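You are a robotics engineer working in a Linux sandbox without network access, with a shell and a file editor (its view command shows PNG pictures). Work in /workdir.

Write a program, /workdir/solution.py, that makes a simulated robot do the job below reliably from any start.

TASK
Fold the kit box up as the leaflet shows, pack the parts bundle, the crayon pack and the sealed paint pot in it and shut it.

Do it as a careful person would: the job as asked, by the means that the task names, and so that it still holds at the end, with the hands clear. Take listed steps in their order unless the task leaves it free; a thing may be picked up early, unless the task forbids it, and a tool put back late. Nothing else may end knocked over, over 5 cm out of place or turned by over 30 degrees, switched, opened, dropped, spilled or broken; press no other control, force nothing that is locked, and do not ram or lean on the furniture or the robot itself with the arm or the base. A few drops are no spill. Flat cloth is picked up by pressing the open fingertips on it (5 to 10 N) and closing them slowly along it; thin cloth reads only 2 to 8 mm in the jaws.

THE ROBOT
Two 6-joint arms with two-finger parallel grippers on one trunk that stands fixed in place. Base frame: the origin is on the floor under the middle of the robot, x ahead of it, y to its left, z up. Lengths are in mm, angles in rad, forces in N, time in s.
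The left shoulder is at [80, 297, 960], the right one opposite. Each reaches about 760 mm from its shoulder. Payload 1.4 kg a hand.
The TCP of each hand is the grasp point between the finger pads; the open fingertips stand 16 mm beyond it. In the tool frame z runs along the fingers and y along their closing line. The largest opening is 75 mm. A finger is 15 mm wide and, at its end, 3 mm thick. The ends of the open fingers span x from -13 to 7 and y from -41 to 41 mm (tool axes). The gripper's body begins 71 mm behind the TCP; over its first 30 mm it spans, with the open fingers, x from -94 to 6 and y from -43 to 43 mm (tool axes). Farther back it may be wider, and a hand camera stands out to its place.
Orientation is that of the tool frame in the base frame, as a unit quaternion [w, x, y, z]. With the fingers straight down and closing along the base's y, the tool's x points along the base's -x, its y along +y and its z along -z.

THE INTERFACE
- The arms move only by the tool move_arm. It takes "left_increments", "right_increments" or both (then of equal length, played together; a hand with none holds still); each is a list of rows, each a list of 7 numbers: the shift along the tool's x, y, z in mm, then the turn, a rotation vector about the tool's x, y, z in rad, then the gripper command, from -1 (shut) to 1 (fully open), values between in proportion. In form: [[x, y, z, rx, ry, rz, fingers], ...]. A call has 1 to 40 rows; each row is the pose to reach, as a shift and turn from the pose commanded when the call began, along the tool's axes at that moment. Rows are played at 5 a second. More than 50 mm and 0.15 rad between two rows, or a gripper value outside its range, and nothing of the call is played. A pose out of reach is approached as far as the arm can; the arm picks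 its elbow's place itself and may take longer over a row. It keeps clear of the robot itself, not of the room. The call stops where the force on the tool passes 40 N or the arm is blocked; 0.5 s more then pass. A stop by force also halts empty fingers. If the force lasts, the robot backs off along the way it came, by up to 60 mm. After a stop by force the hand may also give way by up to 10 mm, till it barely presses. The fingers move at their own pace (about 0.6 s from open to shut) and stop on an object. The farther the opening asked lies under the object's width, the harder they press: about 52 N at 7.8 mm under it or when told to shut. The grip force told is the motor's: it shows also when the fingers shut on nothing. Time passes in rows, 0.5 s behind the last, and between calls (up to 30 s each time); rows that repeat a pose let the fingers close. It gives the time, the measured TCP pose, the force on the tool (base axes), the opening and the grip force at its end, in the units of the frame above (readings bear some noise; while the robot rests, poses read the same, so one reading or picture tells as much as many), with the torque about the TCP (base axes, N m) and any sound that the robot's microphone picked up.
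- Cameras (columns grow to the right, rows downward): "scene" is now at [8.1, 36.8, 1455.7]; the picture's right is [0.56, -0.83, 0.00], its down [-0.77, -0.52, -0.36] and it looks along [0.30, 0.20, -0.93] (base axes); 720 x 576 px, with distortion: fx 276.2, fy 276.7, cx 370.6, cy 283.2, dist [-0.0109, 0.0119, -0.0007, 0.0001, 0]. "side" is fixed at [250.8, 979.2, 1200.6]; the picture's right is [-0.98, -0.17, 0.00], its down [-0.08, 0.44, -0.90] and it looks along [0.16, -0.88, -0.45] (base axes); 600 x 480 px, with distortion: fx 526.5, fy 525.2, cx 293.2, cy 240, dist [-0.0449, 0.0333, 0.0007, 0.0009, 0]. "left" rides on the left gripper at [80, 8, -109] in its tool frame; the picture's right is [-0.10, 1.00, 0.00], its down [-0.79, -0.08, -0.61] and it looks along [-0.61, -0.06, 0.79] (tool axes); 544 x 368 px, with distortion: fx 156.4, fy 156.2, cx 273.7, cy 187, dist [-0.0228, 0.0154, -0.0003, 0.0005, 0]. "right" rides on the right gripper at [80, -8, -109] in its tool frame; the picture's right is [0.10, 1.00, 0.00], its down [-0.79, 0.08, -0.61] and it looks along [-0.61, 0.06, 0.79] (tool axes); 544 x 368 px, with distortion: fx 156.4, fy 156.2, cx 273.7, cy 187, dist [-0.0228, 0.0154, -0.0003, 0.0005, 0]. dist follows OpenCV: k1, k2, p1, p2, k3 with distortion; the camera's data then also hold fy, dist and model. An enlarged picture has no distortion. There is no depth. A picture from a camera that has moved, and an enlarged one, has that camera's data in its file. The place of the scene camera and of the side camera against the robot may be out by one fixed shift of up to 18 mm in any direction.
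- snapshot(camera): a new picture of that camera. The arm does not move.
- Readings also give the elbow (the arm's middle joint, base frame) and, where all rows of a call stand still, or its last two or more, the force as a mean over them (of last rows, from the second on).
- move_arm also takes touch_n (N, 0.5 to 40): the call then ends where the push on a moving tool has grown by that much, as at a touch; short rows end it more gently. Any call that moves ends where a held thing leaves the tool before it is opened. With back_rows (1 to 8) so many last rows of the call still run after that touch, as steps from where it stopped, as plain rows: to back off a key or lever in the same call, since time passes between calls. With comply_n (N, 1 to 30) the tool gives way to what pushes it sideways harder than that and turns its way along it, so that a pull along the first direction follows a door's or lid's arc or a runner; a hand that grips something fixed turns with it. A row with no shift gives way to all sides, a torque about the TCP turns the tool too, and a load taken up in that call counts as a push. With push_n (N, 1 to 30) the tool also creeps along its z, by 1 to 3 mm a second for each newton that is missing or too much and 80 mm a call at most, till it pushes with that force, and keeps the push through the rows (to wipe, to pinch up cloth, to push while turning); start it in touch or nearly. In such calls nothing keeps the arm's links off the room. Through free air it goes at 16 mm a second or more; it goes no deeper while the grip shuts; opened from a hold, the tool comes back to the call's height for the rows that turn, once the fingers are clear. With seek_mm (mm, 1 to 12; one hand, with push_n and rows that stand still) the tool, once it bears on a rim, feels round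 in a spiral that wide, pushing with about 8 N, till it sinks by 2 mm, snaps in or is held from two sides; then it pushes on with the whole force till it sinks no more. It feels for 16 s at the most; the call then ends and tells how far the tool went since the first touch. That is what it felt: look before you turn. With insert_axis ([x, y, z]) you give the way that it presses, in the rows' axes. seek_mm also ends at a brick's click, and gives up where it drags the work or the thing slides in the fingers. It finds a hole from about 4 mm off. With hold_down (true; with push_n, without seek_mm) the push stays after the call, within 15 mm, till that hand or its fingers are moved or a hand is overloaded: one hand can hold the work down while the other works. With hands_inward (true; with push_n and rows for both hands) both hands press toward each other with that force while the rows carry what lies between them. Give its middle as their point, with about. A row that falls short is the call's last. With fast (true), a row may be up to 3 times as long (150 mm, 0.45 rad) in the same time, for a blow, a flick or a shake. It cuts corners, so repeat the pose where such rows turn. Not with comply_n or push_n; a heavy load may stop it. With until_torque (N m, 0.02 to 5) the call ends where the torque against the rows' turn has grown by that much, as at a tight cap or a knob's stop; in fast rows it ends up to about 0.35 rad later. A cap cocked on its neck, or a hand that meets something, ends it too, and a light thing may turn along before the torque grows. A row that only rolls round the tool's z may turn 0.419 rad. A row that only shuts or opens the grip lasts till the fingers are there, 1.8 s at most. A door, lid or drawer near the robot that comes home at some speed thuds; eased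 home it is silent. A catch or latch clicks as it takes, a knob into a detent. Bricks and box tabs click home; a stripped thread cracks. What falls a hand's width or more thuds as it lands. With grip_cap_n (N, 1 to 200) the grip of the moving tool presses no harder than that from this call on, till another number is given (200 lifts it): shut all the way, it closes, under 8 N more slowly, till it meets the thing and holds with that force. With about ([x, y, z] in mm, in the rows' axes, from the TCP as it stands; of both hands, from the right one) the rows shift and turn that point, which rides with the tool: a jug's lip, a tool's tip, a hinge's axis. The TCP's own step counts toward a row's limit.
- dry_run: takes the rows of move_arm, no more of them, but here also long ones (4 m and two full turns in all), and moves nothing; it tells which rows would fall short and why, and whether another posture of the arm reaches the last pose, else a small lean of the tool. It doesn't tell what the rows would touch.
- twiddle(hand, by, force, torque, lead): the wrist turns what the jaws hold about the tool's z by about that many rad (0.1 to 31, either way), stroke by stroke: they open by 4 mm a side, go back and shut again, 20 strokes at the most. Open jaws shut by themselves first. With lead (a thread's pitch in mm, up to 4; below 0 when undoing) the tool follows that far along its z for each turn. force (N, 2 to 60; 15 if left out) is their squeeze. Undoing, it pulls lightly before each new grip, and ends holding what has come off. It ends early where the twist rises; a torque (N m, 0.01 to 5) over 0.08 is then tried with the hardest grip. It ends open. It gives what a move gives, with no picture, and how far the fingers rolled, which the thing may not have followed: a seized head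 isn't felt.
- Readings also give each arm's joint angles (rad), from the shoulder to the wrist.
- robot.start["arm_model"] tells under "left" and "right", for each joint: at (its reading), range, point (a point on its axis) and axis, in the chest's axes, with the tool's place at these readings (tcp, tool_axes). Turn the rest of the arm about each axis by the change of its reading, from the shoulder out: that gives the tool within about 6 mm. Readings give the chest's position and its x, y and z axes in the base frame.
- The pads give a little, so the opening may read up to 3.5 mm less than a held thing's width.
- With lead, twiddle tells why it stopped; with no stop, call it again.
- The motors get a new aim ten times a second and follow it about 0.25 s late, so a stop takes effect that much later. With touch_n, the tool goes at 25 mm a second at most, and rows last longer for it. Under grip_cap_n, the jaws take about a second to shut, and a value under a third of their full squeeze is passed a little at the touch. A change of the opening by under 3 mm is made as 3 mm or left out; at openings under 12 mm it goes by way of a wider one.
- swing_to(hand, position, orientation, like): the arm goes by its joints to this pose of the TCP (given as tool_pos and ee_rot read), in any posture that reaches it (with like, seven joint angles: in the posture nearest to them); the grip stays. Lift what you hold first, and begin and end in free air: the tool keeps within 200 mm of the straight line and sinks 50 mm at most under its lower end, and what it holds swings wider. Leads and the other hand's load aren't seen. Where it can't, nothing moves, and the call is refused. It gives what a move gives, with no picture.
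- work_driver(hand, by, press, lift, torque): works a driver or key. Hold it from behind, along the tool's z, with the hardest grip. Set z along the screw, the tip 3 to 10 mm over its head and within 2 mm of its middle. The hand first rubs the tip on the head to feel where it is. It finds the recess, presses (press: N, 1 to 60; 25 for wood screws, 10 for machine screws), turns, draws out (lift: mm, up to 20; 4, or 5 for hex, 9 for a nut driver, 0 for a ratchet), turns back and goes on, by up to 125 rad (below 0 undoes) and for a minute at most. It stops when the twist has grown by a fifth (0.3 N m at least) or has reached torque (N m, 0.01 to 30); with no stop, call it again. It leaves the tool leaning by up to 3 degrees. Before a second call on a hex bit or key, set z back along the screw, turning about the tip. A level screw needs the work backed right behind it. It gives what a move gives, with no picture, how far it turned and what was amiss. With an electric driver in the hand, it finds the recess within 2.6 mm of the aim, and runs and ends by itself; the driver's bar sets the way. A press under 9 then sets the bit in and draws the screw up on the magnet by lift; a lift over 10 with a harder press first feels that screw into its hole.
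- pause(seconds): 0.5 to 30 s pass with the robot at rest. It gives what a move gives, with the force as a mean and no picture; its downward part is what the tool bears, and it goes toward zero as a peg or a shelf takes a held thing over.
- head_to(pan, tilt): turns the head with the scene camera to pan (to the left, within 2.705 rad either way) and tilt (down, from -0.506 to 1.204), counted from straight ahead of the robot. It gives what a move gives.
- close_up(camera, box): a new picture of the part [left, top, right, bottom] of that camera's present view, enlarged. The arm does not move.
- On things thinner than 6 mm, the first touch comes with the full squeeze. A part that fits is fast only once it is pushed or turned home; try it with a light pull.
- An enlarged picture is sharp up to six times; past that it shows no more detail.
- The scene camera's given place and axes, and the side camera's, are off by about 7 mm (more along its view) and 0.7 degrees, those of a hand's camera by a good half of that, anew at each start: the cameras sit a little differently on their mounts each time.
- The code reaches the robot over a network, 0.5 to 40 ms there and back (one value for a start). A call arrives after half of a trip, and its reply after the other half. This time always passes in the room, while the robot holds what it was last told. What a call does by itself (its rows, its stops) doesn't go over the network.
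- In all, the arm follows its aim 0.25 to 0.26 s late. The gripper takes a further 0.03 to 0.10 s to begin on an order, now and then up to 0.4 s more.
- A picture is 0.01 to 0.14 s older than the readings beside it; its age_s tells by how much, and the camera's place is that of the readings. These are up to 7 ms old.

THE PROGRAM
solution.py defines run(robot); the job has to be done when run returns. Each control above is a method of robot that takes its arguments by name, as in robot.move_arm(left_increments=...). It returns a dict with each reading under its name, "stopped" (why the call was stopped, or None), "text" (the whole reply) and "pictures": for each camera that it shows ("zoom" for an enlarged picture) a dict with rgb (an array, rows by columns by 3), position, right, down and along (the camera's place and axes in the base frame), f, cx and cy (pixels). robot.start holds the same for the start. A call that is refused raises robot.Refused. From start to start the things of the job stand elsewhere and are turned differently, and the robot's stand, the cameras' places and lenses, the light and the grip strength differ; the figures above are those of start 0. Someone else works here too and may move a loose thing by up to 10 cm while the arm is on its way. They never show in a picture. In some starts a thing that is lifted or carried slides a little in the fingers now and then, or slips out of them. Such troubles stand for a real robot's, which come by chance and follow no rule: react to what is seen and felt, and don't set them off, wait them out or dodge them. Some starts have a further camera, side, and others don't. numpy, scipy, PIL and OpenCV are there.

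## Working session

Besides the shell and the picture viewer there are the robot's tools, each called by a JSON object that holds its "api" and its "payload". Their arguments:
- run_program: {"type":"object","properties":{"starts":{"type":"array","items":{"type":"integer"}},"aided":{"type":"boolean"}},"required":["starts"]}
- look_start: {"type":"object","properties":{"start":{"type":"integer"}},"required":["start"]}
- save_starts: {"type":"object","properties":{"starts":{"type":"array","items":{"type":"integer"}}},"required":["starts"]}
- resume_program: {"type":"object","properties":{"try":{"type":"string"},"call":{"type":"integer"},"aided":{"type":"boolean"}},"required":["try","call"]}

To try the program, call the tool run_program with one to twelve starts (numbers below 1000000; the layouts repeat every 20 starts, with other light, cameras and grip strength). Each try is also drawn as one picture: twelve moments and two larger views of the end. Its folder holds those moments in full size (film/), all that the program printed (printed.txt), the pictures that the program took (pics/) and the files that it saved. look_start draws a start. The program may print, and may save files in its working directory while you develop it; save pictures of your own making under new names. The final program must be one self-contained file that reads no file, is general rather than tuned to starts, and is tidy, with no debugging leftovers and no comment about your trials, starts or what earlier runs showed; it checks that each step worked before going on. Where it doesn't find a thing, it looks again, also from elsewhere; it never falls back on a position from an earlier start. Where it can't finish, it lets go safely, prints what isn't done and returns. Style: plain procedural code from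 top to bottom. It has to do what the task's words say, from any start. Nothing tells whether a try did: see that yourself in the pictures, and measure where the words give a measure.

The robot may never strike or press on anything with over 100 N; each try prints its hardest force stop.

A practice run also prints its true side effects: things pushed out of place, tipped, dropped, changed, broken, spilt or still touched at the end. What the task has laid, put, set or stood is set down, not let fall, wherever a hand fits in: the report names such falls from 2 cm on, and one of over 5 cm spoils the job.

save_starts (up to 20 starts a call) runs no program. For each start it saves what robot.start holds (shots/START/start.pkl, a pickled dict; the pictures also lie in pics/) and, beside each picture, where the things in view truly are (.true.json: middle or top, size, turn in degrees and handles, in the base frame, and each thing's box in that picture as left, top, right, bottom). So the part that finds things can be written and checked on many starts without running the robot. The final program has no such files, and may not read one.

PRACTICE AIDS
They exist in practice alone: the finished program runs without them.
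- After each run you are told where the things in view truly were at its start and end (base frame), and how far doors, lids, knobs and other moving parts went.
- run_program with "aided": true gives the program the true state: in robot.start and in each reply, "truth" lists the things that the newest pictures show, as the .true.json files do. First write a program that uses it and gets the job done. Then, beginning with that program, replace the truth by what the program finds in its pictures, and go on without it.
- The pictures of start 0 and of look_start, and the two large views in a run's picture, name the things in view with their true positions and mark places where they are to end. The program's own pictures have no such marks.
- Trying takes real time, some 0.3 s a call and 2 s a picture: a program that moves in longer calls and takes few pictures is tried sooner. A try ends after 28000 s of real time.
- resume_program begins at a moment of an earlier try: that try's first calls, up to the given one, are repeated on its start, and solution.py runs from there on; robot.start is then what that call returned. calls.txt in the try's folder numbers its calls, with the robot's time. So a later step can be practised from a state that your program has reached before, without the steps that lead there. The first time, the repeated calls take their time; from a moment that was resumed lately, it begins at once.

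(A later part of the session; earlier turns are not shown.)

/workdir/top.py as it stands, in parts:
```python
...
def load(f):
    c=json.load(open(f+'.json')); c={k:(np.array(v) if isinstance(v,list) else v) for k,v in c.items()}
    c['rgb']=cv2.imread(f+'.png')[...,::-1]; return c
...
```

```bash
cd /workdir && ls && cat core.py
```

```text
__pycache__
an1.py
an2.py
an3.py
an4.py
an4_19.pkl
an5.py
an6.py
cal18.pkl
core.py
dev.py
exp.py
geo.py
lib.py
mont.py
outl.py
pics
runs
shots
solution.py
start0
tabulate.py
top.py
truepose.npy
vis.py
import numpy as np
import cv2
from scipy.ndimage import map_coordinates
from scipy.optimize import least_squares
from scipy.spatial.transform import Rotation

HANDS = ("left", "right")
X, Y, Z = np.eye(3)

# The arm: lengths in mm, joint limits, and how its soft joints behave.
SIGN = {"left": -1, "right": 1}
BASE = {"left": np.array([60.0, 300, 960]), "right": np.array([60.0, -300, 960])}
LOW = np.array([-2.583, -1.536, 0.035, -1.536, 0.035, -2.059])
HIGH = np.array([3.019, 2.059, 3.054, 1.536, 3.107, 2.059])
UPPER, FORE, BEND, WRIST, TCP_X, TCP_Z = 264.0, 252.25, 0.2402, 74.0, 44.1, 166.4
STIFF = np.array([80.0, 80, 80, 10, 10, 10])
DRAG = np.radians([0.28, 0.9, 0.58, 0.6, 0.46, 0.4])
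TIP = np.array([0.0, 0, 16])

S = {}


class Stuck(Exception):
    """A step could not be done."""


def unit(v):
    return np.asarray(v, float) / np.linalg.norm(v)


def rot(v):
    return Rotation.from_rotvec(v).as_matrix()


def rotvec(R):
    return Rotation.from_matrix(R).as_rotvec()


def heading(deg):
    return np.array([np.cos(np.radians(deg)), np.sin(np.radians(deg)), 0])


def axes(camera, lean=0.0, toward=0.0):
    """Tool axes: fingers down, camera on the side `camera`, the hand leaning toward `toward` (degrees)."""
    x = heading(camera)
    return rot(np.radians(lean) * heading(toward + 90)) @ np.column_stack([x, np.cross(-Z, x), -Z])


def chain(hand, q):
    """TCP, tool axes, and a point and the axis of each joint."""
    s = SIGN[hand]
    out = heading(np.degrees(s * q[0]))
    side = np.cross(Z, out)
    pitch = q[1] + q[2] + q[3]
    upper, fore, wrist, x0 = (np.sin(a) * out + np.cos(a) * Z
                              for a in (q[1], q[1] + q[2] - BEND, pitch, pitch + np.pi / 2))
    points = BASE[hand] + np.cumsum([0 * Z, 20 * out, UPPER * upper, FORE * fore, WRIST * wrist, 0 * Z], axis=0)
    z = np.sin(q[4]) * wrist + s * np.cos(q[4]) * side
    x = np.cos(q[5]) * x0 + s * np.sin(q[5]) * np.cross(z, x0)
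    R = np.column_stack([x, np.cross(z, x), z])
    return points[4] + TCP_X * x + TCP_Z * z, R, points, np.array([s * Z, side, side, side, s * x0, s * z])


def solve(hand, p, R):
    """Joint angles for a pose, and the room left to the nearest limit (below 0: out of reach)."""
    s = SIGN[hand]
    x, z = R[:, 0], R[:, 2]
    w = p - TCP_X * x - TCP_Z * z - BASE[hand]
    swing = np.arctan2(w[1], w[0])
    out = heading(np.degrees(swing))
    pitch = np.arctan2(z @ out, z[2]) % (2 * np.pi)
    yaw = np.arcsin(np.clip(z[1] * out[0] - z[0] * out[1], -1, 1))
    x0 = np.cos(pitch) * out - np.sin(pitch) * Z
    roll = np.arctan2(x @ np.cross(z, x0), x @ x0)
    a, b = w @ out - 20 - WRIST * np.sin(pitch), w[2] - WRIST * np.cos(pitch)
    span = np.hypot(a, b)
    elbow = np.arccos(np.clip((span ** 2 - UPPER ** 2 - FORE ** 2) / (2 * UPPER * FORE), -1, 0.98))
    shoulder = np.arctan2(a, b) - np.arctan2(FORE * np.sin(elbow), UPPER + FORE * np.cos(elbow))
    q = np.array([s * swing, shoulder, elbow + BEND, pitch - shoulder - elbow - BEND, np.pi / 2 - s * yaw, s * roll])
    motor = q - S["offset"][hand]
    return q, min((motor - LOW).min(), (HIGH - motor).min(), (UPPER + FORE - 8 - span) / 100)


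def read_joints(hand):
    return np.delete(S["reply"][hand + "_joint angles"], 2)


def true_joints(hand):
    return read_joints(hand) + S["offset"][hand]


def to_base(p, R):
    RB, tB = S["box"]
    return tB + RB @ p, RB @ R


def to_box(p, R):
    RB, tB = S["box"]
    return RB.T @ (p - tB), RB.T @ R


def where(hand, point=TIP):
    """Where a point of the tool is, in the box's frame."""
    p, R = to_box(*chain(hand, true_joints(hand))[:2])
    return p + R @ point - S["nudge"][hand]


def anchor(hand):
    """Give the arm an absolute aim at the place where it is, so that later steps are known exactly."""
    q = np.clip(read_joints(hand), LOW + 0.02, HIGH - 0.02)
    p, R = chain(hand, q)[:2]
    S["reply"] = S["robot"].swing_to(hand=hand, position=p.tolist(),
                                     orientation=np.roll(Rotation.from_matrix(R).as_quat(), 1).tolist())
    S["aim"][hand] = q
    S["goal"][hand] = q + S["offset"][hand]
    S["load"][hand] = np.zeros(6)
    S["lead"][hand] = np.zeros(6)


def send(aims, **options):
    """Play lists of (motor angles, opening), one list for each hand that moves."""
    count = max(len(rows) for rows in aims.values())
    for first in range(0, count, 40):
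        call = {}
        for hand, rows in aims.items():
            rows = (rows + rows[-1:] * count)[first:min(first + 40, count)]
            p0, R0 = chain(hand, S["aim"][hand])[:2]
            call[hand + "_increments"] = []
            for q, opening in rows:
                p, R = chain(hand, q)[:2]
                call[hand + "_increments"].append([*(R0.T @ (p - p0)).tolist(), *rotvec(R0.T @ R).tolist(),
                                                   float(np.clip(opening / 37.5 - 1, -1, 1))])
            S["aim"][hand], S["opening"][hand] = rows[-1]
        reply = S["reply"] = S["robot"].move_arm(**call, **options)
        short = [hand for hand in aims if hand + " hand out of reach" in reply["text"]]
        if reply["stopped"] or short:
            print("   !", reply["stopped"], [l for l in reply["text"].split("\n") if "out of reach" in l])
            for hand in (aims if reply["stopped"] else short):
                anchor(hand)
            return False
    return True


def motor_rows(hand, goals):
    """Motor aims for (true angles, torques, opening): each joint is led by its drag and by its load."""
    rows = []
    last = S["aim"][hand]
    for q, load, opening in goals:
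        S["lead"][hand] = np.clip(S["lead"][hand] + 6 * (q - S["goal"][hand]), -DRAG, DRAG)
        S["goal"][hand], S["load"][hand] = q, load
        aim = np.clip(q - S["offset"][hand] + S["lead"][hand] + load / STIFF, LOW + 0.01, HIGH - 0.01)
        aim[2] = max(aim[2], BEND + 0.15)
        (p0, R0), (p1, R1) = chain(hand, last)[:2], chain(hand, aim)[:2]
        parts = int(max(np.linalg.norm(p1 - p0) / 42, np.linalg.norm(rotvec(R0.T @ R1)) / 0.135)) + 1
        rows += [(last + (aim - last) * k / parts, opening) for k in range(1, parts + 1)]
        last = aim
    return rows


def pose_joints(hand, p, R, point=TIP):
    return solve(hand, *to_base(np.asarray(p, float) + S["nudge"][hand] - R @ point, R))


def step(p, R=None, opening=None, point=TIP, push=(0, 0, 0), pace=25.0, wait=0):
    """One leg of a path: that point of the tool goes straight to p (box frame), pushing with `push` N."""
    return dict(p=np.asarray(p, float), R=R, opening=opening, point=np.asarray(point, float),
                push=np.asarray(push, float), pace=pace, wait=wait)


def path_goals(hand, legs):
    goals = []
    q, load0, opening0 = S["goal"][hand], S["load"][hand], S["opening"][hand]
    for leg in legs:
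        p0, R0 = to_box(*chain(hand, q)[:2])
        p0 = p0 + R0 @ leg["point"] - S["nudge"][hand]
        R1 = R0 if leg["R"] is None else leg["R"]
        opening = opening0 if leg["opening"] is None else leg["opening"]
        q1, room = pose_joints(hand, leg["p"], R1, leg["point"])
        if room < -0.03:
            raise Stuck(f"the {hand} hand can't reach {leg['p'].round()} {q1.round(2)}")
        tcp, R, points, spins = chain(hand, q1)
        load = np.cross(spins, tcp + R @ leg["point"] - points) @ (S["box"][0] @ leg["push"]) / 1000
        turn = rotvec(R0.T @ R1)
        span = max(np.linalg.norm(leg["p"] - p0), 200 * np.linalg.norm(turn), 100 * np.abs((load - load0) / STIFF).max())
        count = max(1, int(np.ceil(span / leg["pace"])))
        for k in range(1, count + 1):
            s = k / count
            q = pose_joints(hand, p0 + (leg["p"] - p0) * s, R0 @ rot(turn * s), leg["point"])[0]
            goals.append((q, load0 + (load - load0) * s, opening))
        goals += goals[-1:] * leg["wait"]
        load0, opening0 = load, opening
    return goals


def follow(hand, *legs, **options):
    return send({hand: motor_rows(hand, path_goals(hand, legs))}, **options)


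def move(hand, p, R=None, opening=None, point=TIP, push=(0, 0, 0), pace=25.0, wait=0, **options):
    return follow(hand, step(p, R, opening, point, push, pace, wait), **options)


def swing(hand, q, opening=None):
    """Go to these true joint angles, joint by joint."""
    q0 = S["goal"][hand]
    opening = S["opening"][hand] if opening is None else opening
    count = int(np.abs((q - q0) * [1.6, 1.4, 1.2, 1, 1, 1]).max() / 0.12) + 1
    return send({hand: motor_rows(hand, [(q0 + (q - q0) * k / count, np.zeros(6), opening)
                                         for k in range(1, count + 1)])})


def settle(hand, within=0.8):
    """In free air: lead each joint on until the tool is where it was sent."""
    for _ in range(3):
        miss = S["goal"][hand] - true_joints(hand)
        (p0, R0), (p1, R1) = chain(hand, S["goal"][hand])[:2], chain(hand, true_joints(hand))[:2]
        if np.linalg.norm(p1 - p0) < within and np.linalg.norm(rotvec(R0.T @ R1)) < within / 120:
            break
        lag = S["aim"][hand] - read_joints(hand)
        lead = np.where(miss * lag > 0, np.maximum(np.abs(lag), 0.8 * DRAG), 0.9 * DRAG) * np.sign(miss)
        lead = np.where(np.abs(miss) < 0.0013, 0.5 * lag, lead)
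        S["lead"][hand] = np.clip(lead, -1.6 * DRAG, 1.6 * DRAG)
        aim = np.clip(S["goal"][hand] - S["offset"][hand] + S["lead"][hand], LOW + 0.01, HIGH - 0.01)
        send({hand: [(aim, S["opening"][hand])] * 2})


def wake(robot):
    S.update(robot=robot, reply=robot.start, aim={}, goal={}, load={}, lead={}, eye={},
             offset={hand: np.zeros(6) for hand in HANDS}, nudge={hand: np.zeros(3) for hand in HANDS},
             opening={hand: 75.0 for hand in HANDS}, box=(np.eye(3), np.zeros(3)))
    for hand in HANDS:
        anchor(hand)
```

```bash
cd /workdir && cat dev.py && cat vis.py && cat solution.py && cat lib.py | head -80
```

```text
import pickle,sys,glob
from core import *
import vis
from vis import project,moved,in_tool,fit_flat,eye_offset,T
np.set_printoptions(precision=1,suppress=True,linewidth=170)
def truth(r=None): return {t['name'].replace('kit box ',''):t for t in (r or S['reply']).get('truth',[])}
SH={'left side':'LS','right side':'RS','left front ear':'LFE','right front ear':'RFE','front wall':'FW','wall top':'WT','inner wall':'IW','left back ear':'LBE','right back ear':'RBE','back wall':'BW','lid':'LID','left lid wing':'LW','right lid wing':'RW','lid flap':'FL'}
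def angles():
    t=truth(); b=t.get('kit box')
    s=' '.join(f"{SH[k]}={t[k]['now']:.0f}" for k in SH if k in t and abs(t[k]['now'])>0.6)
    if b:
        k=(b['centre'],b['yaw'],b['tilt'])
        if k!=S.get('lastb'): s+=" box %s %s t%s"%k
        S['lastb']=k
    return s
class Count:
    def __init__(s,robot,n=0): s.robot=robot; s.n=n; s.start=robot.start; s.Refused=robot.Refused
    def __getattr__(s,k):
        f=getattr(s.robot,k)
        def g(**kw):
            s.n+=1; return f(**kw)
        return g
def keep(name='state'):
    S['n']=S['robot'].n; print('KEEP',name,'call',S['n']); pickle.dump({k:v for k,v in S.items() if k not in('robot',)},open(name+'.pkl','wb'))
def restore(robot,f):
    a,b=f.split('/'); S.update(pickle.load(open(glob.glob(f'/workdir/runs/{a}_*/{b}.pkl')[0],'rb'))); S['robot']=Count(robot,S['n'])
def say(h,tag='',point=TIP):
    r=S['reply']; R=to_box(*chain(h,true_joints(h))[:2])[1]
    print(tag,h[0],where(h,point),'lean',np.degrees(np.arcsin(-R[:2,2])).round(0),'F',(S['box'][0].T@r[h+'_wrist_force']).round(0),'w%.1f g%.0f'%(r[h+'_width'],r[h+'_grip_force']),angles(),*[l for l in r['text'].split('\n') if 'sound' in l or 'hear' in l or 'click' in l])
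def pic(p=(0,0,20),half=110,cam='side'):
    c=S['cams'][cam]; u,v=project(c,to_base(np.array(p,float),np.eye(3))[0]); H,W=c['rgb'].shape[:2]
    hv=half*H/W; u=np.clip(u,half,W-half); v=np.clip(v,hv,H-hv)
    return S['robot'].close_up(camera=cam,box=[int(u-half),int(v-hv),int(u+half),int(v+hv)])['pictures']['zoom']
def hand_picture(h,box=None):
    r=S['robot'].close_up(camera=h,box=box)['pictures']['zoom'] if box else S['robot'].snapshot(camera=h)['pictures'][h]
    return in_tool(r,*chain(h,read_joints(h))[:2])
def rest(): S['reply']=S['robot'].pause(seconds=0.5)
def see_tool(h):
    "tool pose in the box frame, from the hand camera"
    ct=hand_picture(h); ct['position']=S['eye'][h]
    p,R=to_box(*chain(h,true_joints(h))[:2])
    Rb,tb,n,rms=fit_flat(moved(ct,R,p),np.eye(3),np.zeros(3))
    return Rb.T@(p-tb),Rb.T@R,n
def calibrate(hands=HANDS):
    obs=[]
    for h in hands:
        o=HANDS[h=='left']; swing(o,np.array([-0.5 if o=='right' else -0.8,0,1.7,1.3,1.57,0]))
        d=BASE[h]-S['box'][1]; d=S['box'][0].T@d; az=np.degrees(np.arctan2(d[1],d[0])); far=np.hypot(*d[:2])
        lean=np.clip((far-440)/4,0,45)
        for k,(p,da,dl,dt) in enumerate((((0,0,45),0,0,0),((-50,-30,40),60,18,150),((40,-30,45),-60,18,-90),((0,40,50),-10,22,0))):
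            R=rot(np.radians(dl if h=='left' or abs(dt)<100 else 0)*heading(az+dt+90))@axes(az+da,lean,az)
            if k==0: swing(h,pose_joints(h,np.add(p,[0,0,60]),R)[0],75)
            move(h,p,R,75,wait=1)
            if k==0:
                ct=hand_picture(h,[194,122,354,230]); e,err=eye_offset(ct); S['eye'][h]=ct['position']+e; print('eye',h,e,round(err,2))
            obs.append((h,read_joints(h),*see_tool(h)))
        move(h,np.add(p,[0,0,50]),R)
    R0,t0=S['box']
    def res(x):
        r=[]
        for h,q,p,R,n in obs:
            p1,R1=chain(h,q+x[4:10] if h=='left' else q+x[10:16])[:2]; RB=rot(Z*x[3])@R0
            r.append(np.r_[p1-(t0+x[:3]+RB@p),rotvec(R1@(RB@R).T)*200])
        return np.r_[np.ravel(r),x[:3]/[10,10,2],x[3]/0.03,x[4:]/np.tile([.02,.03,.03,.04,.04,.06],2)]
    o=least_squares(res,np.zeros(16)); x=o.x
    print('cal',[b[4] for b in obs],'rms %.2f'%np.std(o.fun[:-16]),x[:3],np.degrees(x[3:]))
    S['box']=(rot(Z*x[3])@R0,t0+x[:3])
    for h,dq in zip(HANDS,(x[4:10],x[10:])): S['goal'][h]=S['goal'][h]+dq-S['offset'][h]; S['offset'][h]=dq
def begin(robot):
    wake(Count(robot)); S['cams']=robot.start['pictures']
    b=truth(robot.start)['kit box']; S['box']=(rot([0,0,np.radians(b['yaw'])]),np.array([*b['centre'][:2],740.]))
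from lib import *
from scipy.ndimage import map_coordinates
T=2.7
def mirror(p): return [(-u,v) for u,v in p[::-1]]
def whole(p): return p+mirror(p)
HALF=[(34.3,-160),(36,-162.8),(67.9,-162.8),(69.3,-160),(88.5,-160),(91.4,-119.1),(95.4,-119.1),(95.4,-87),(94.5,-82),(94.5,-79),(97.4,-79),
 (97.4,-125.2),(119,-125.2),(129.4,-105.4),(129.4,-79),(131.2,-79),(131.2,79),(129.4,79),(129.4,103.1),(119,123),(97.7,123),(97.7,79),(94.3,79),
 (94.3,119.7),(90.3,119.7),(90.3,125.6),(99,128.9),(109.5,140.3),(118.9,157.5),(118.9,254.5),(90.5,265.7),(90.4,272.6),(84.6,272.6),(73.4,301.4)]
OUTLINE=np.array(whole(HALF))
SLOT=[(33.5,-77.2),(33.5,-72.4),(70,-72.4),(70,-77.2)]
def flat_samples(step=6):
    P=[];N=[]
    for poly in (OUTLINE,np.array(SLOT),np.array(mirror(SLOT))):
        for a,b in zip(poly,np.roll(poly,-1,0)):
            L=np.linalg.norm(b-a)
            if L<8: continue
            d=(b-a)/L
            for s in np.linspace(3,L-3,max(2,int(L/step))):
                P.append([*(a+d*s),T]); N.append([d[1],-d[0],0])
    return np.array(P),np.array(N)
def cardness(rgb):
    f=cv2.GaussianBlur(rgb.astype(np.float32),(0,0),0.7)
    return f[...,0]-f[...,2]
def fit_flat(c,R,t,dof='full',ranges=(30,16,8,4,2,2),prior=None):
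    "pose (R,t) of the blank in the frame the camera's data are given in"
    P,N=flat_samples(); im=cardness(c['rgb']); H,W=im.shape
    for rng in ranges:
        X=P@R.T+t; uv=project(c,X); n=project(c,X+N@R.T*0.5)-uv
        tg=project(c,X+np.cross(N,[0,0,1])@R.T*0.5)-uv; tg/=np.linalg.norm(tg,axis=1)[:,None]
        n=n-tg*(n*tg).sum(1)[:,None]; sc=np.linalg.norm(n,axis=1)*2; n/=sc[:,None]/2
        m=int(max(3,rng*np.median(sc))); s=np.arange(-m-2,m+2.1,0.5)
        q=uv[:,None]+n[:,None]*s[None,:,None]
        pr=map_coordinates(im,[q[...,1],q[...,0]],order=1,cval=np.nan)
        g=np.nan_to_num(pr[:,:-4]-pr[:,4:]); s=s[2:-2]
        k=np.argmax(g*(1-0.3*np.abs(s)/m),1); k=np.clip(k,1,len(s)-2); i=np.arange(len(k))
        a,b,d=g[i,k-1],g[i,k],g[i,k+1]
        off=s[k]+np.clip(0.25*(a-d)/np.minimum(a-2*b+d,-1e-6),-.5,.5)
        ok=(b>25)&((X-c['position'])@c['along']>30)
        tgt=uv+n*off[:,None]
        for it in range(6):
            X=P@R.T+t; uv=project(c,X); e=((tgt-uv)*n).sum(1)
            J=[]
            for ax in np.eye(3): J.append(((project(c,X+ax*.1)-uv)*n).sum(1)*10)
            for ax in np.eye(3): J.append(((project(c,X+np.cross(ax*1e-3,X-t))-uv)*n).sum(1)*1e3)
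            J=np.array(J).T; w=ok/(1+(e/(sc*max(0.4,rng/4)))**2)**2
            reg=np.array([1e-4,1e-4,1e-3,30,30,1]) if rng<10 else np.array([1e-4,1e-4,3,1e5,1e5,1])
            if dof=='plane': reg[2:5]=1e12
            dx=np.linalg.solve(J.T@(J*w[:,None])+np.diag(reg),J.T@(w*e))
            t=t+dx[:3]; R=rot(dx[3:])@R
    good=ok&(np.abs(e/sc)<1)
    return R,t,good.sum(),np.sqrt(np.mean((e/sc)[good]**2))
def draw(c,polys,scale=1):
    im=cv2.resize(c['rgb'][...,::-1].copy(),None,fx=scale,fy=scale)
    for p in polys:
        p=np.asarray(p); p=np.concatenate([np.linspace(a,b,6) for a,b in zip(p,np.roll(p,-1,0))])
        cv2.polylines(im,[((project(c,p)+.5)*scale*16-8).astype(np.int32)],True,(0,255,0),1,cv2.LINE_AA,4)
    return im
def moved(c,R,t):
    "the camera's data after the rigid motion x -> R x + t"
    return dict(c,position=R@c['position']+t,right=R@c['right'],down=R@c['down'],along=R@c['along'])
def in_tool(c,p,R): return moved(c,R.T,-R.T@p)
from scipy.optimize import least_squares
def eye_offset(ct,width=75):
    "ct: camera in tool frame; returns the shift of the camera that puts the fingertips where they are seen"
    tips=np.array([[5,-width/2-0.85,16],[5,width/2+0.85,16]]); seen=[]
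    k=max(1,int(round(900/ct['f']))); red=ct['rgb'][...,0].astype(np.float32)
    for tip in tips:
        uv=project(ct,tip); up=unit(uv-project(ct,tip+[0,np.sign(tip[1])*1.5,-15])); px=ct['f']/145
        side=np.array([-up[1],up[0]]); a,b=np.meshgrid(np.arange(-18,16,.125),np.arange(-16,16,.125),indexing='ij')
        q=uv+px*(a[...,None]*up+b[...,None]*side)
        im=cv2.GaussianBlur(map_coordinates(red,[q[...,1],q[...,0]],order=1),(0,0),1.5)
        lo,hi=np.percentile(im,[3,70]); m=(im<(lo+hi)/2).astype(np.uint8)
        m=cv2.morphologyEx(m,cv2.MORPH_OPEN,np.ones((9,9)))
        n,lab=cv2.connectedComponents(m); m=lab==1+np.argmax(np.bincount(lab[:16].ravel(),minlength=n+1)[1:])
        top=np.nonzero(m.any(1))[0].max(); col=np.nonzero(m[top-10:top-4])[1].mean()
        seen.append(uv+px*(a[top,0]*up+(col*.125-16)*side))
    seen=np.array(seen)
    o=least_squares(lambda d:(project(ct,tips-d)-seen).ravel(),np.zeros(3))
    return o.x,np.abs(o.fun).max()*145/ct['f']
import sys; sys.path.insert(0,'/workdir')
from dev import *
def run(robot):
    begin(robot); calibrate(('right','left')); keep('cal')
    h='left'; w=66; inner=(0,w/2+1.6,16); P=np.array([-67,0,T]); R=axes(90,3,180)
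    move(h,P+[0,0,30],R,w,inner); move(h,P+[0,0,5],R,w,inner,pace=8); settle(h); say(h,'hover',inner)
    move(h,P+[0,0,-2],R,w,inner,pace=2); say(h,'land',inner)
    move(h,P,R,w,inner,push=(0,0,-18),pace=2); say(h,'press',inner)
    ps,Rs,n=see_tool(h); print('   seen',ps+Rs@inner,ps+Rs@[0,-w/2,16],n)
    inner=(0,62.6/2+1.6,16)
    move(h,P,R,0,inner,push=(0,0,-18),wait=6,grip_cap_n=15); say(h,'squeeze',inner); pic((-110,0,10),50); keep('sq')
    for a in (0,3,6,10,15,20,25,30):
        w=S['reply'][h+'_width']; inner=(0,w/2+1.6,16)
        move(h,P,axes(90,a,0),0,inner,push=(0,0,-18),pace=3); say(h,str(a),inner)
    pic((-110,0,10),50); keep()
import numpy as np, cv2, pickle
from scipy.spatial.transform import Rotation as Rot
np.set_printoptions(precision=1,suppress=True,linewidth=170)
S={}
HANDS=('left','right')
def unit(v):
    v=np.asarray(v,float); return v/np.linalg.norm(v)
def rot(v): return Rot.from_rotvec(v).as_matrix()
def rotvec(R): return Rot.from_matrix(R).as_rotvec()
def quatR(q): return Rot.from_quat([q[1],q[2],q[3],q[0]]).as_matrix()
def Rquat(R):
    q=Rot.from_matrix(R).as_quat(); return [q[3],q[0],q[1],q[2]]
def frame(z,x):
    z=unit(z); x=unit(np.asarray(x,float)-z*(z@x)); return np.column_stack([x,np.cross(z,x),z])
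def pose(h,r=None):
    r=r or S['r']; return np.array(r[h+'_tool_pos'],float),quatR(r[h+'_ee_rot'])
def init(robot):
    S['robot']=robot; S['r']=robot.start
    S['model']=robot.start.get('arm_model')
    S['cmd']={h:pose(h) for h in HANDS}
    S['q']={h:joints(h) for h in HANDS}
    S['grip']={h:robot.start[h+'_width']/37.5-1 for h in HANDS}
def fk(model,q,chest=(0,0,960),full=False):
    R=np.eye(3); t=np.zeros(3); pts=[]; axs=[]
    for a,p,q0,qi in zip(model['axis'],model['point'],model['at'],q):
        a=np.array(a); p=np.array(p)
        pts.append(R@p+t+chest); 
        if not a.any(): axs.append(a); continue
        a=unit(a); axs.append(R@a)
        Ri=rot(a*(qi-q0)); t=t+R@(p-Ri@p); R=R@Ri
    U,_,V=np.linalg.svd(np.array(model['tool_axes']).T)
    p=R@model['tcp']+t+chest; R=R@U@V
    return (p,R,np.array(pts),np.array(axs)) if full else (p,R)
def ik(model,p,R,q0,n=60):
    q=np.array(q0,float); lo,hi=np.array(model['range']).T; m=np.where(hi>lo,0.03,0); lo=lo+m; hi=hi-m
    for i in range(n):
        p1,R1,pts,axs=fk(model,q,full=True)
        e=np.r_[(p-p1)/300,rotvec(R@R1.T)]
        if np.abs(e).max()<1e-4: break
        J=np.vstack([np.cross(axs,p1-pts).T/300,axs.T])
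        dq=J.T@np.linalg.solve(J@J.T+1e-4*np.eye(6),e)
        q=np.clip(q+dq*min(1,0.4/np.abs(dq).max()),lo,hi)
    return q,np.linalg.norm(e[:3])*300,np.linalg.norm(e[3:])
SIGN={'left':-1,'right':1}
BASE={'left':np.array([60.,300,960]),'right':np.array([60.,-300,960])}
LO=np.array([-2.583,-1.536,0.035,-1.536,0.035,-2.059]); HI=np.array([3.019,2.059,3.054,1.536,3.107,2.059])
UPPER,FORE,BEND,WRIST,TCPX,TCPZ=264.0,252.25,0.2402,74.0,44.4,166.2
def afk(h,q,full=False):
    s=SIGN[h]; f=s*q[0]; r=np.array([np.cos(f),np.sin(f),0]); l=np.array([-r[1],r[0],0]); up=np.array([0,0,1.])
    d=lambda a: np.sin(a)*r+np.cos(a)*up
    a=q[1]+q[2]+q[3]; sh=BASE[h]+20*r; el=sh+UPPER*d(q[1]); j4=el+FORE*d(q[1]+q[2]-BEND); W=j4+WRIST*d(a)
    b=-s*(q[4]-np.pi/2); z=np.cos(b)*d(a)+np.sin(b)*l; x0=d(a+np.pi/2); y0=np.cross(z,x0)
    c=s*q[5]; x=np.cos(c)*x0+np.sin(c)*y0
    p=W+TCPX*x+TCPZ*z; R=np.column_stack([x,np.cross(z,x),z])
    if full: return p,R,np.array([BASE[h],sh,el,j4,W,W]),np.array([s*up,l,l,l,s*x0,s*z])
    return p,R
def aik(h,p,R):
    "joint angles, and the margin (rad; below 0: out of reach)"
    s=SIGN[h]; x,z=R[:,0],R[:,2]; W=p-TCPX*x-TCPZ*z-BASE[h]
    f=np.arctan2(W[1],W[0]); r=np.array([np.cos(f),np.sin(f),0]); l=np.array([-r[1],r[0],0])
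    a=np.arctan2(z@r,z[2])%(2*np.pi); b=np.arcsin(np.clip(z@l,-1,1))
    x0=np.cos(a)*r-np.array([0,0,np.sin(a)]); c=np.arctan2(x@np.cross(z,x0),x@x0)
    u=W@r-20-WRIST*np.sin(a); v=W[2]-WRIST*np.cos(a); D=np.hypot(u,v)
    e=np.arccos(np.clip((D*D-UPPER**2-FORE**2)/(2*UPPER*FORE),-1,1))
    q2=np.arctan2(u,v)-np.arctan2(FORE*np.sin(e),UPPER+FORE*np.cos(e))
    q=np.array([s*f,q2,e+BEND,a-q2-e-BEND,np.pi/2-s*b,s*c])
    return q,min((q-LO).min(),(HI-q).min(),(UPPER+FORE-6-D)/100)
def joints(h,r=None): return np.delete((r or S['r'])[h+'_joint angles'],2)
def rows_for(paths,step=25,turn=0.12):
    "paths: hand -> list of (p,R,grip); all lists of equal length"
    out={h:[] for h in paths}; last={h:S['cmd'][h]+(S['grip'][h],) for h in paths}
    for k in range(len(next(iter(paths.values())))):
        n=1
        for h in paths:
            p,R,g=paths[h][k]; p0,R0,g0=last[h]
            n=max(n,int(np.ceil(np.linalg.norm(p-p0)/step-1e-6)),int(np.ceil(np.linalg.norm(rotvec(R0.T@R))/turn-1e-6)))
        for h in paths:
            p,R,g=paths[h][k]; p0,R0,g0=last[h]; g=g0 if g is None else g
            for i in range(1,n+1):
                s=i/n; pi,Ri=p0+(p-p0)*s,R0@rot(rotvec(R0.T@R)*s)
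```

```bash
cd /workdir && ls runs/015_start18 runs/015_start18/pics runs/015_start18/film pics | head -100; cat runs/015_start18/printed.txt | tail -30; cat mont.py
```

```text
pics:
blank.png
leaf.png
m.png
ov0.png
ov1.png
ov2.png
ov3.png
ov4.png

runs/015_start18:
cal.pkl
calls.txt
film
film.png
pics
printed.txt
solution.py
sq.pkl
state.pkl

runs/015_start18/film:
00_0s.png
01_6s.png
02_13s.png
03_20s.png
04_25s.png
05_31s.png
06_44s.png
07_49s.png
08_55s.png
09_61s.png
10_66s.png
11_66s.png

runs/015_start18/pics:
000_left.json
000_left.png
000_right.json
000_right.png
000_scene.json
000_scene.png
000_side.json
000_side.png
007_zoom.json
007_zoom.png
008_right.json
008_right.png
011_right.json
011_right.png
013_right.json
013_right.png
016_right.json
016_right.png
023_zoom.json
023_zoom.png
024_left.json
024_left.png
026_left.json
026_left.png
029_left.json
029_left.png
031_left.json
031_left.png
042_left.json
042_left.png
044_zoom.json
044_zoom.png
056_zoom.json
056_zoom.png
eye right [ 0.4  1.4 -1.2] 0.24
eye left [ 1.3  7.1 -7.5] 0.28
cal [np.int64(156), np.int64(111), np.int64(109), np.int64(18), np.int64(105), np.int64(183), np.int64(107), np.int64(117)] rms 4.48 [-18.7  -5.1  -5.9] [-2.1  0.7  0.2  2.1  0.5 -0.7 -0.8  0.6 -3.8 10.  -4.5 -0.7 -1. ]
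KEEP cal call 26
hover l [-66.   -1.9   8.3] lean [-3.  0.] F [ 0.  1. -1.] w66.1 g0  box [376.0, 122.0, 741.0] 35.0 t0
land l [-65.9  -4.    6. ] lean [-3.  1.] F [ 0. -0.  6.] w66.1 g0 
press l [-68.6  -4.2   3.9] lean [-2.  1.] F [ 1. -0. 18.] w65.7 g0 
   seen [-67.5  -2.7   2.7] [-135.1   -2.9   -0.2] 78
squeeze l [-68.5  -3.9   4. ] lean [-2.  1.] F [-1.  3. 15.] w60.0 g13  box [375.0, 121.0, 741.0] 35.0 t0
KEEP sq call 36
0 l [-69.3  -3.7   3.5] lean [0. 1.] F [-3.  2. 19.] w60.0 g12 LS=4
3 l [-69.1  -3.9   3.2] lean [3. 1.] F [-4.  3. 16.] w60.0 g11 LS=8
6 l [-69.7  -3.9   2.3] lean [6. 1.] F [-3.  3. 20.] w59.7 g9 LS=14
10 l [-68.8  -3.4   2.6] lean [10.  0.] F [-3.  3. 19.] w58.9 g14 LS=20
15 l [-63.6  -4.4  -0.5] lean [15.  0.] F [-1.  2. 16.] w38.4 g0 LS=5 box [373.0, 119.0, 741.0] 35.0 t0
20 l [-61.9  -4.9  -4. ] lean [19.  1.] F [ 2. -1. 13.] w0.0 g4 LS=5 box [368.0, 114.0, 741.0] 34.0 t0
25 l [-77.8  -2.7   0.2] lean [27.  0.] F [-4.  3. 17.] w0.0 g4 LS=5
30 l [-77.7  -2.8   0.2] lean [32.  0.] F [-5.  0. 16.] w0.0 g4 LS=5
KEEP state call 45
import sys,cv2,numpy as np
def mont(files,cols,w,out='/workdir/pics/m.png'):
    ims=[cv2.imread(f) if isinstance(f,str) else f for f in files]
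    ims=[cv2.resize(i,(w,int(i.shape[0]*w/i.shape[1])),interpolation=cv2.INTER_AREA) for i in ims]
    h=max(i.shape[0] for i in ims)
    ims=[np.pad(i,((0,h-i.shape[0]),(0,0),(0,0))) for i in ims]
    for f,i in zip(files,ims):
        if isinstance(f,str): cv2.putText(i,f.split('/')[-1][:-4],(4,14),0,0.5,(0,255,255),1)
    while len(ims)%cols: ims.append(ims[0]*0)
    cv2.imwrite(out,np.vstack([np.hstack(ims[i:i+cols]) for i in range(0,len(ims),cols)]))
if __name__=='__main__': mont(sys.argv[3:],int(sys.argv[1]),int(sys.argv[2]))
```

View /workdir/start0/pics/000_side.png

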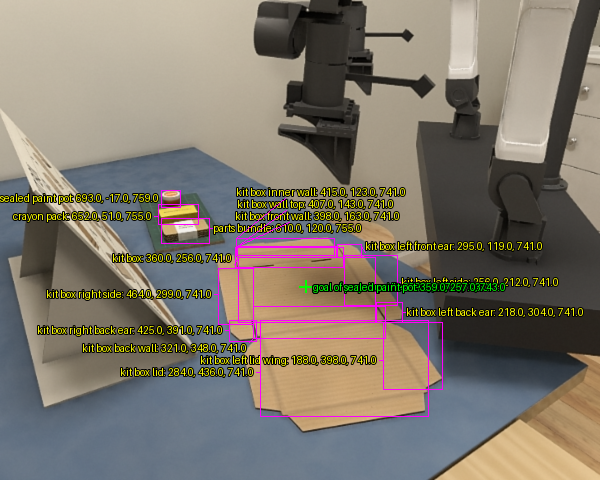

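View /workdir/pics/leaf.png

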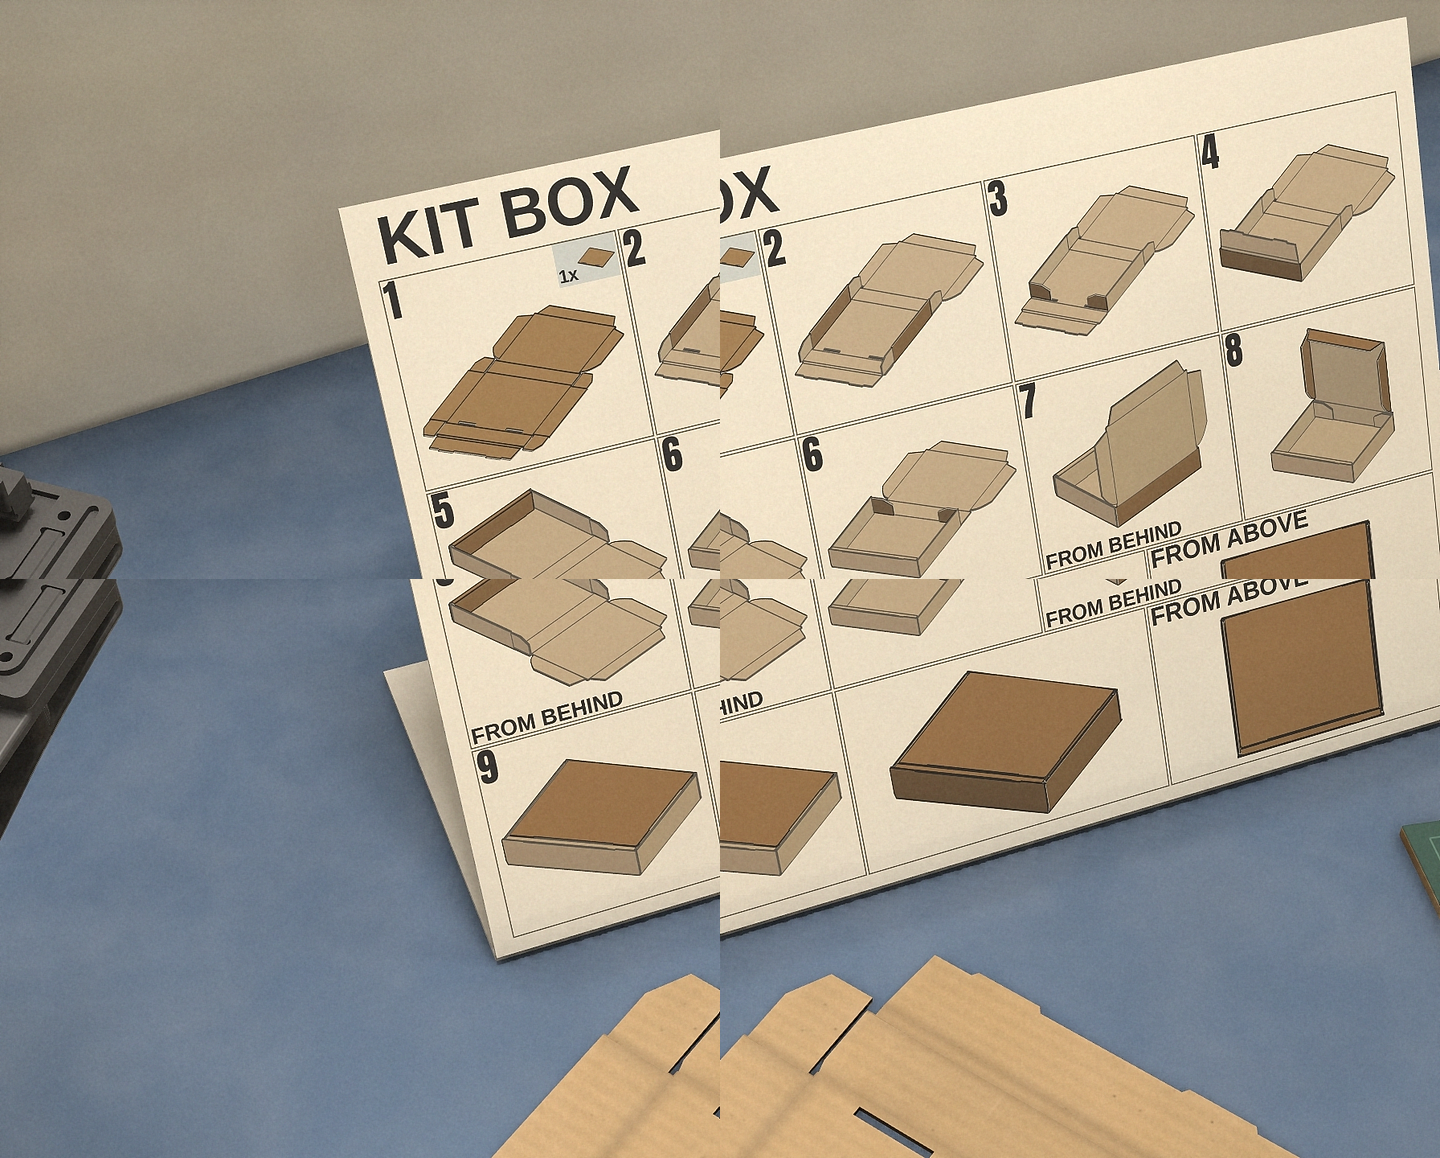

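```bash
cd /workdir && python3 mont.py 2 600 runs/015_start18/pics/044_zoom.png runs/015_start18/pics/056_zoom.png runs/015_start18/film/08_55s.png runs/015_start18/film/09_61s.png; python3 - <<'E'
import json
d=json.load(open('/workdir/shots/18/pics/000_scene.true.json'))
for t in (d if isinstance(d,list) else d.get('things',d)): print(t)
E
```

```text
{'name': 'kit box', 'centre': [376.0, 122.0, 741.0], 'size': [188.0, 163.0, 3.0], 'yaw': 35.0, 'tilt': 0, 'foot_top_z': [740.0, 743.0], 'box': [312, 259, 400, 345]}
{'name': 'parts bundle', 'centre': [658.0, -39.0, 755.0], 'size': [84.0, 50.0, 16.0], 'yaw': -37.0, 'tilt': 0, 'foot_top_z': [747.0, 763.0], 'box': [414, 204, 447, 232]}
{'name': 'kit box inside', 'top': [375.0, 123.0, 743.0], 'size': [161.0, 126.0], 'yaw': 35.0}
{'name': 'crayon pack', 'centre': [610.0, -103.0, 755.0], 'size': [74.0, 40.0, 17.0], 'yaw': -37.0, 'tilt': 0, 'foot_top_z': [747.0, 764.0]}
{'name': 'sealed paint pot', 'centre': [563.0, -168.0, 759.0], 'size': [38.0, 38.0, 24.0], 'yaw': -37.0, 'tilt': 0, 'foot_top_z': [747.0, 771.0]}
{'name': 'kit box left side', 'centre': [284.0, 57.0, 741.0], 'moves': 'turns', 'axis': [-0.57, 0.82, 0.0], 'pivot': [299.0, 68.0, 741.0], 'now': 0.0, 'shut_open': [90.0, 0.0], 'box': [337, 319, 406, 359]}
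{'name': 'kit box left front ear', 'centre': [342.0, -25.0, 741.0], 'handles': [[358.0, -35.0, 741.0]], 'moves': 'turns', 'axis': [-0.82, -0.57, 0.0], 'pivot': [328.0, -7.0, 741.0], 'now': 0.0, 'shut_open': [90.0, 0.0], 'box': [399, 312, 421, 331]}
{'name': 'kit box back wall', 'centre': [319.0, 204.0, 741.0], 'moves': 'turns', 'axis': [0.82, 0.57, 0.0], 'pivot': [329.0, 189.0, 741.0], 'now': -0.0, 'shut_open': [90.0, 0.0], 'box': [296, 281, 336, 351]}
{'name': 'kit box left back ear', 'centre': [227.0, 139.0, 741.0], 'handles': [[225.0, 156.0, 741.0]], 'moves': 'turns', 'axis': [0.82, 0.57, 0.0], 'pivot': [239.0, 121.0, 741.0], 'now': 0.0, 'shut_open': [90.0, 0.0], 'box': [320, 346, 343, 362]}
{'name': 'kit box front wall', 'centre': [434.0, 40.0, 741.0], 'moves': 'turns', 'axis': [-0.82, -0.57, 0.0], 'pivot': [423.0, 55.0, 741.0], 'now': -0.0, 'shut_open': [90.0, 0.0], 'box': [375, 253, 414, 318]}
{'name': 'kit box wall top', 'centre': [446.0, 22.0, 741.0], 'moves': 'turns', 'axis': [-0.82, -0.57, 0.0], 'pivot': [444.0, 25.0, 741.0], 'now': 0.0, 'shut_open': [90.0, 0.0], 'box': [381, 254, 415, 311]}
{'name': 'kit box right side', 'centre': [468.0, 187.0, 741.0], 'moves': 'turns', 'axis': [0.57, -0.82, 0.0], 'pivot': [453.0, 176.0, 741.0], 'now': 0.0, 'shut_open': [90.0, 0.0], 'box': [307, 253, 366, 273]}
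{'name': 'kit box inner wall', 'centre': [459.0, 4.0, 741.0], 'handles': [[464.0, -4.0, 741.0]], 'moves': 'turns', 'axis': [-0.82, -0.57, 0.0], 'pivot': [448.0, 19.0, 741.0], 'now': 0.0, 'shut_open': [90.0, 0.0], 'box': [384, 249, 427, 310]}
{'name': 'kit box lid', 'centre': [264.0, 282.0, 741.0], 'moves': 'turns', 'axis': [0.82, 0.57, 0.0], 'pivot': [308.0, 219.0, 741.0], 'now': 0.0, 'shut_open': [90.0, 0.0], 'box': [236, 286, 320, 364]}
{'name': 'kit box right back ear', 'centre': [411.0, 268.0, 741.0], 'handles': [[399.0, 278.0, 741.0]], 'moves': 'turns', 'axis': [0.82, 0.57, 0.0], 'pivot': [424.0, 251.0, 741.0], 'now': 0.0, 'shut_open': [90.0, 0.0], 'box': [292, 268, 308, 284]}
{'name': 'kit box left lid wing', 'centre': [178.0, 225.0, 741.0], 'handles': [[168.0, 227.0, 741.0]], 'moves': 'turns', 'axis': [-0.57, 0.82, 0.0], 'pivot': [191.0, 231.0, 741.0], 'now': 0.0, 'shut_open': [90.0, 0.0], 'box': [286, 351, 318, 368]}
```

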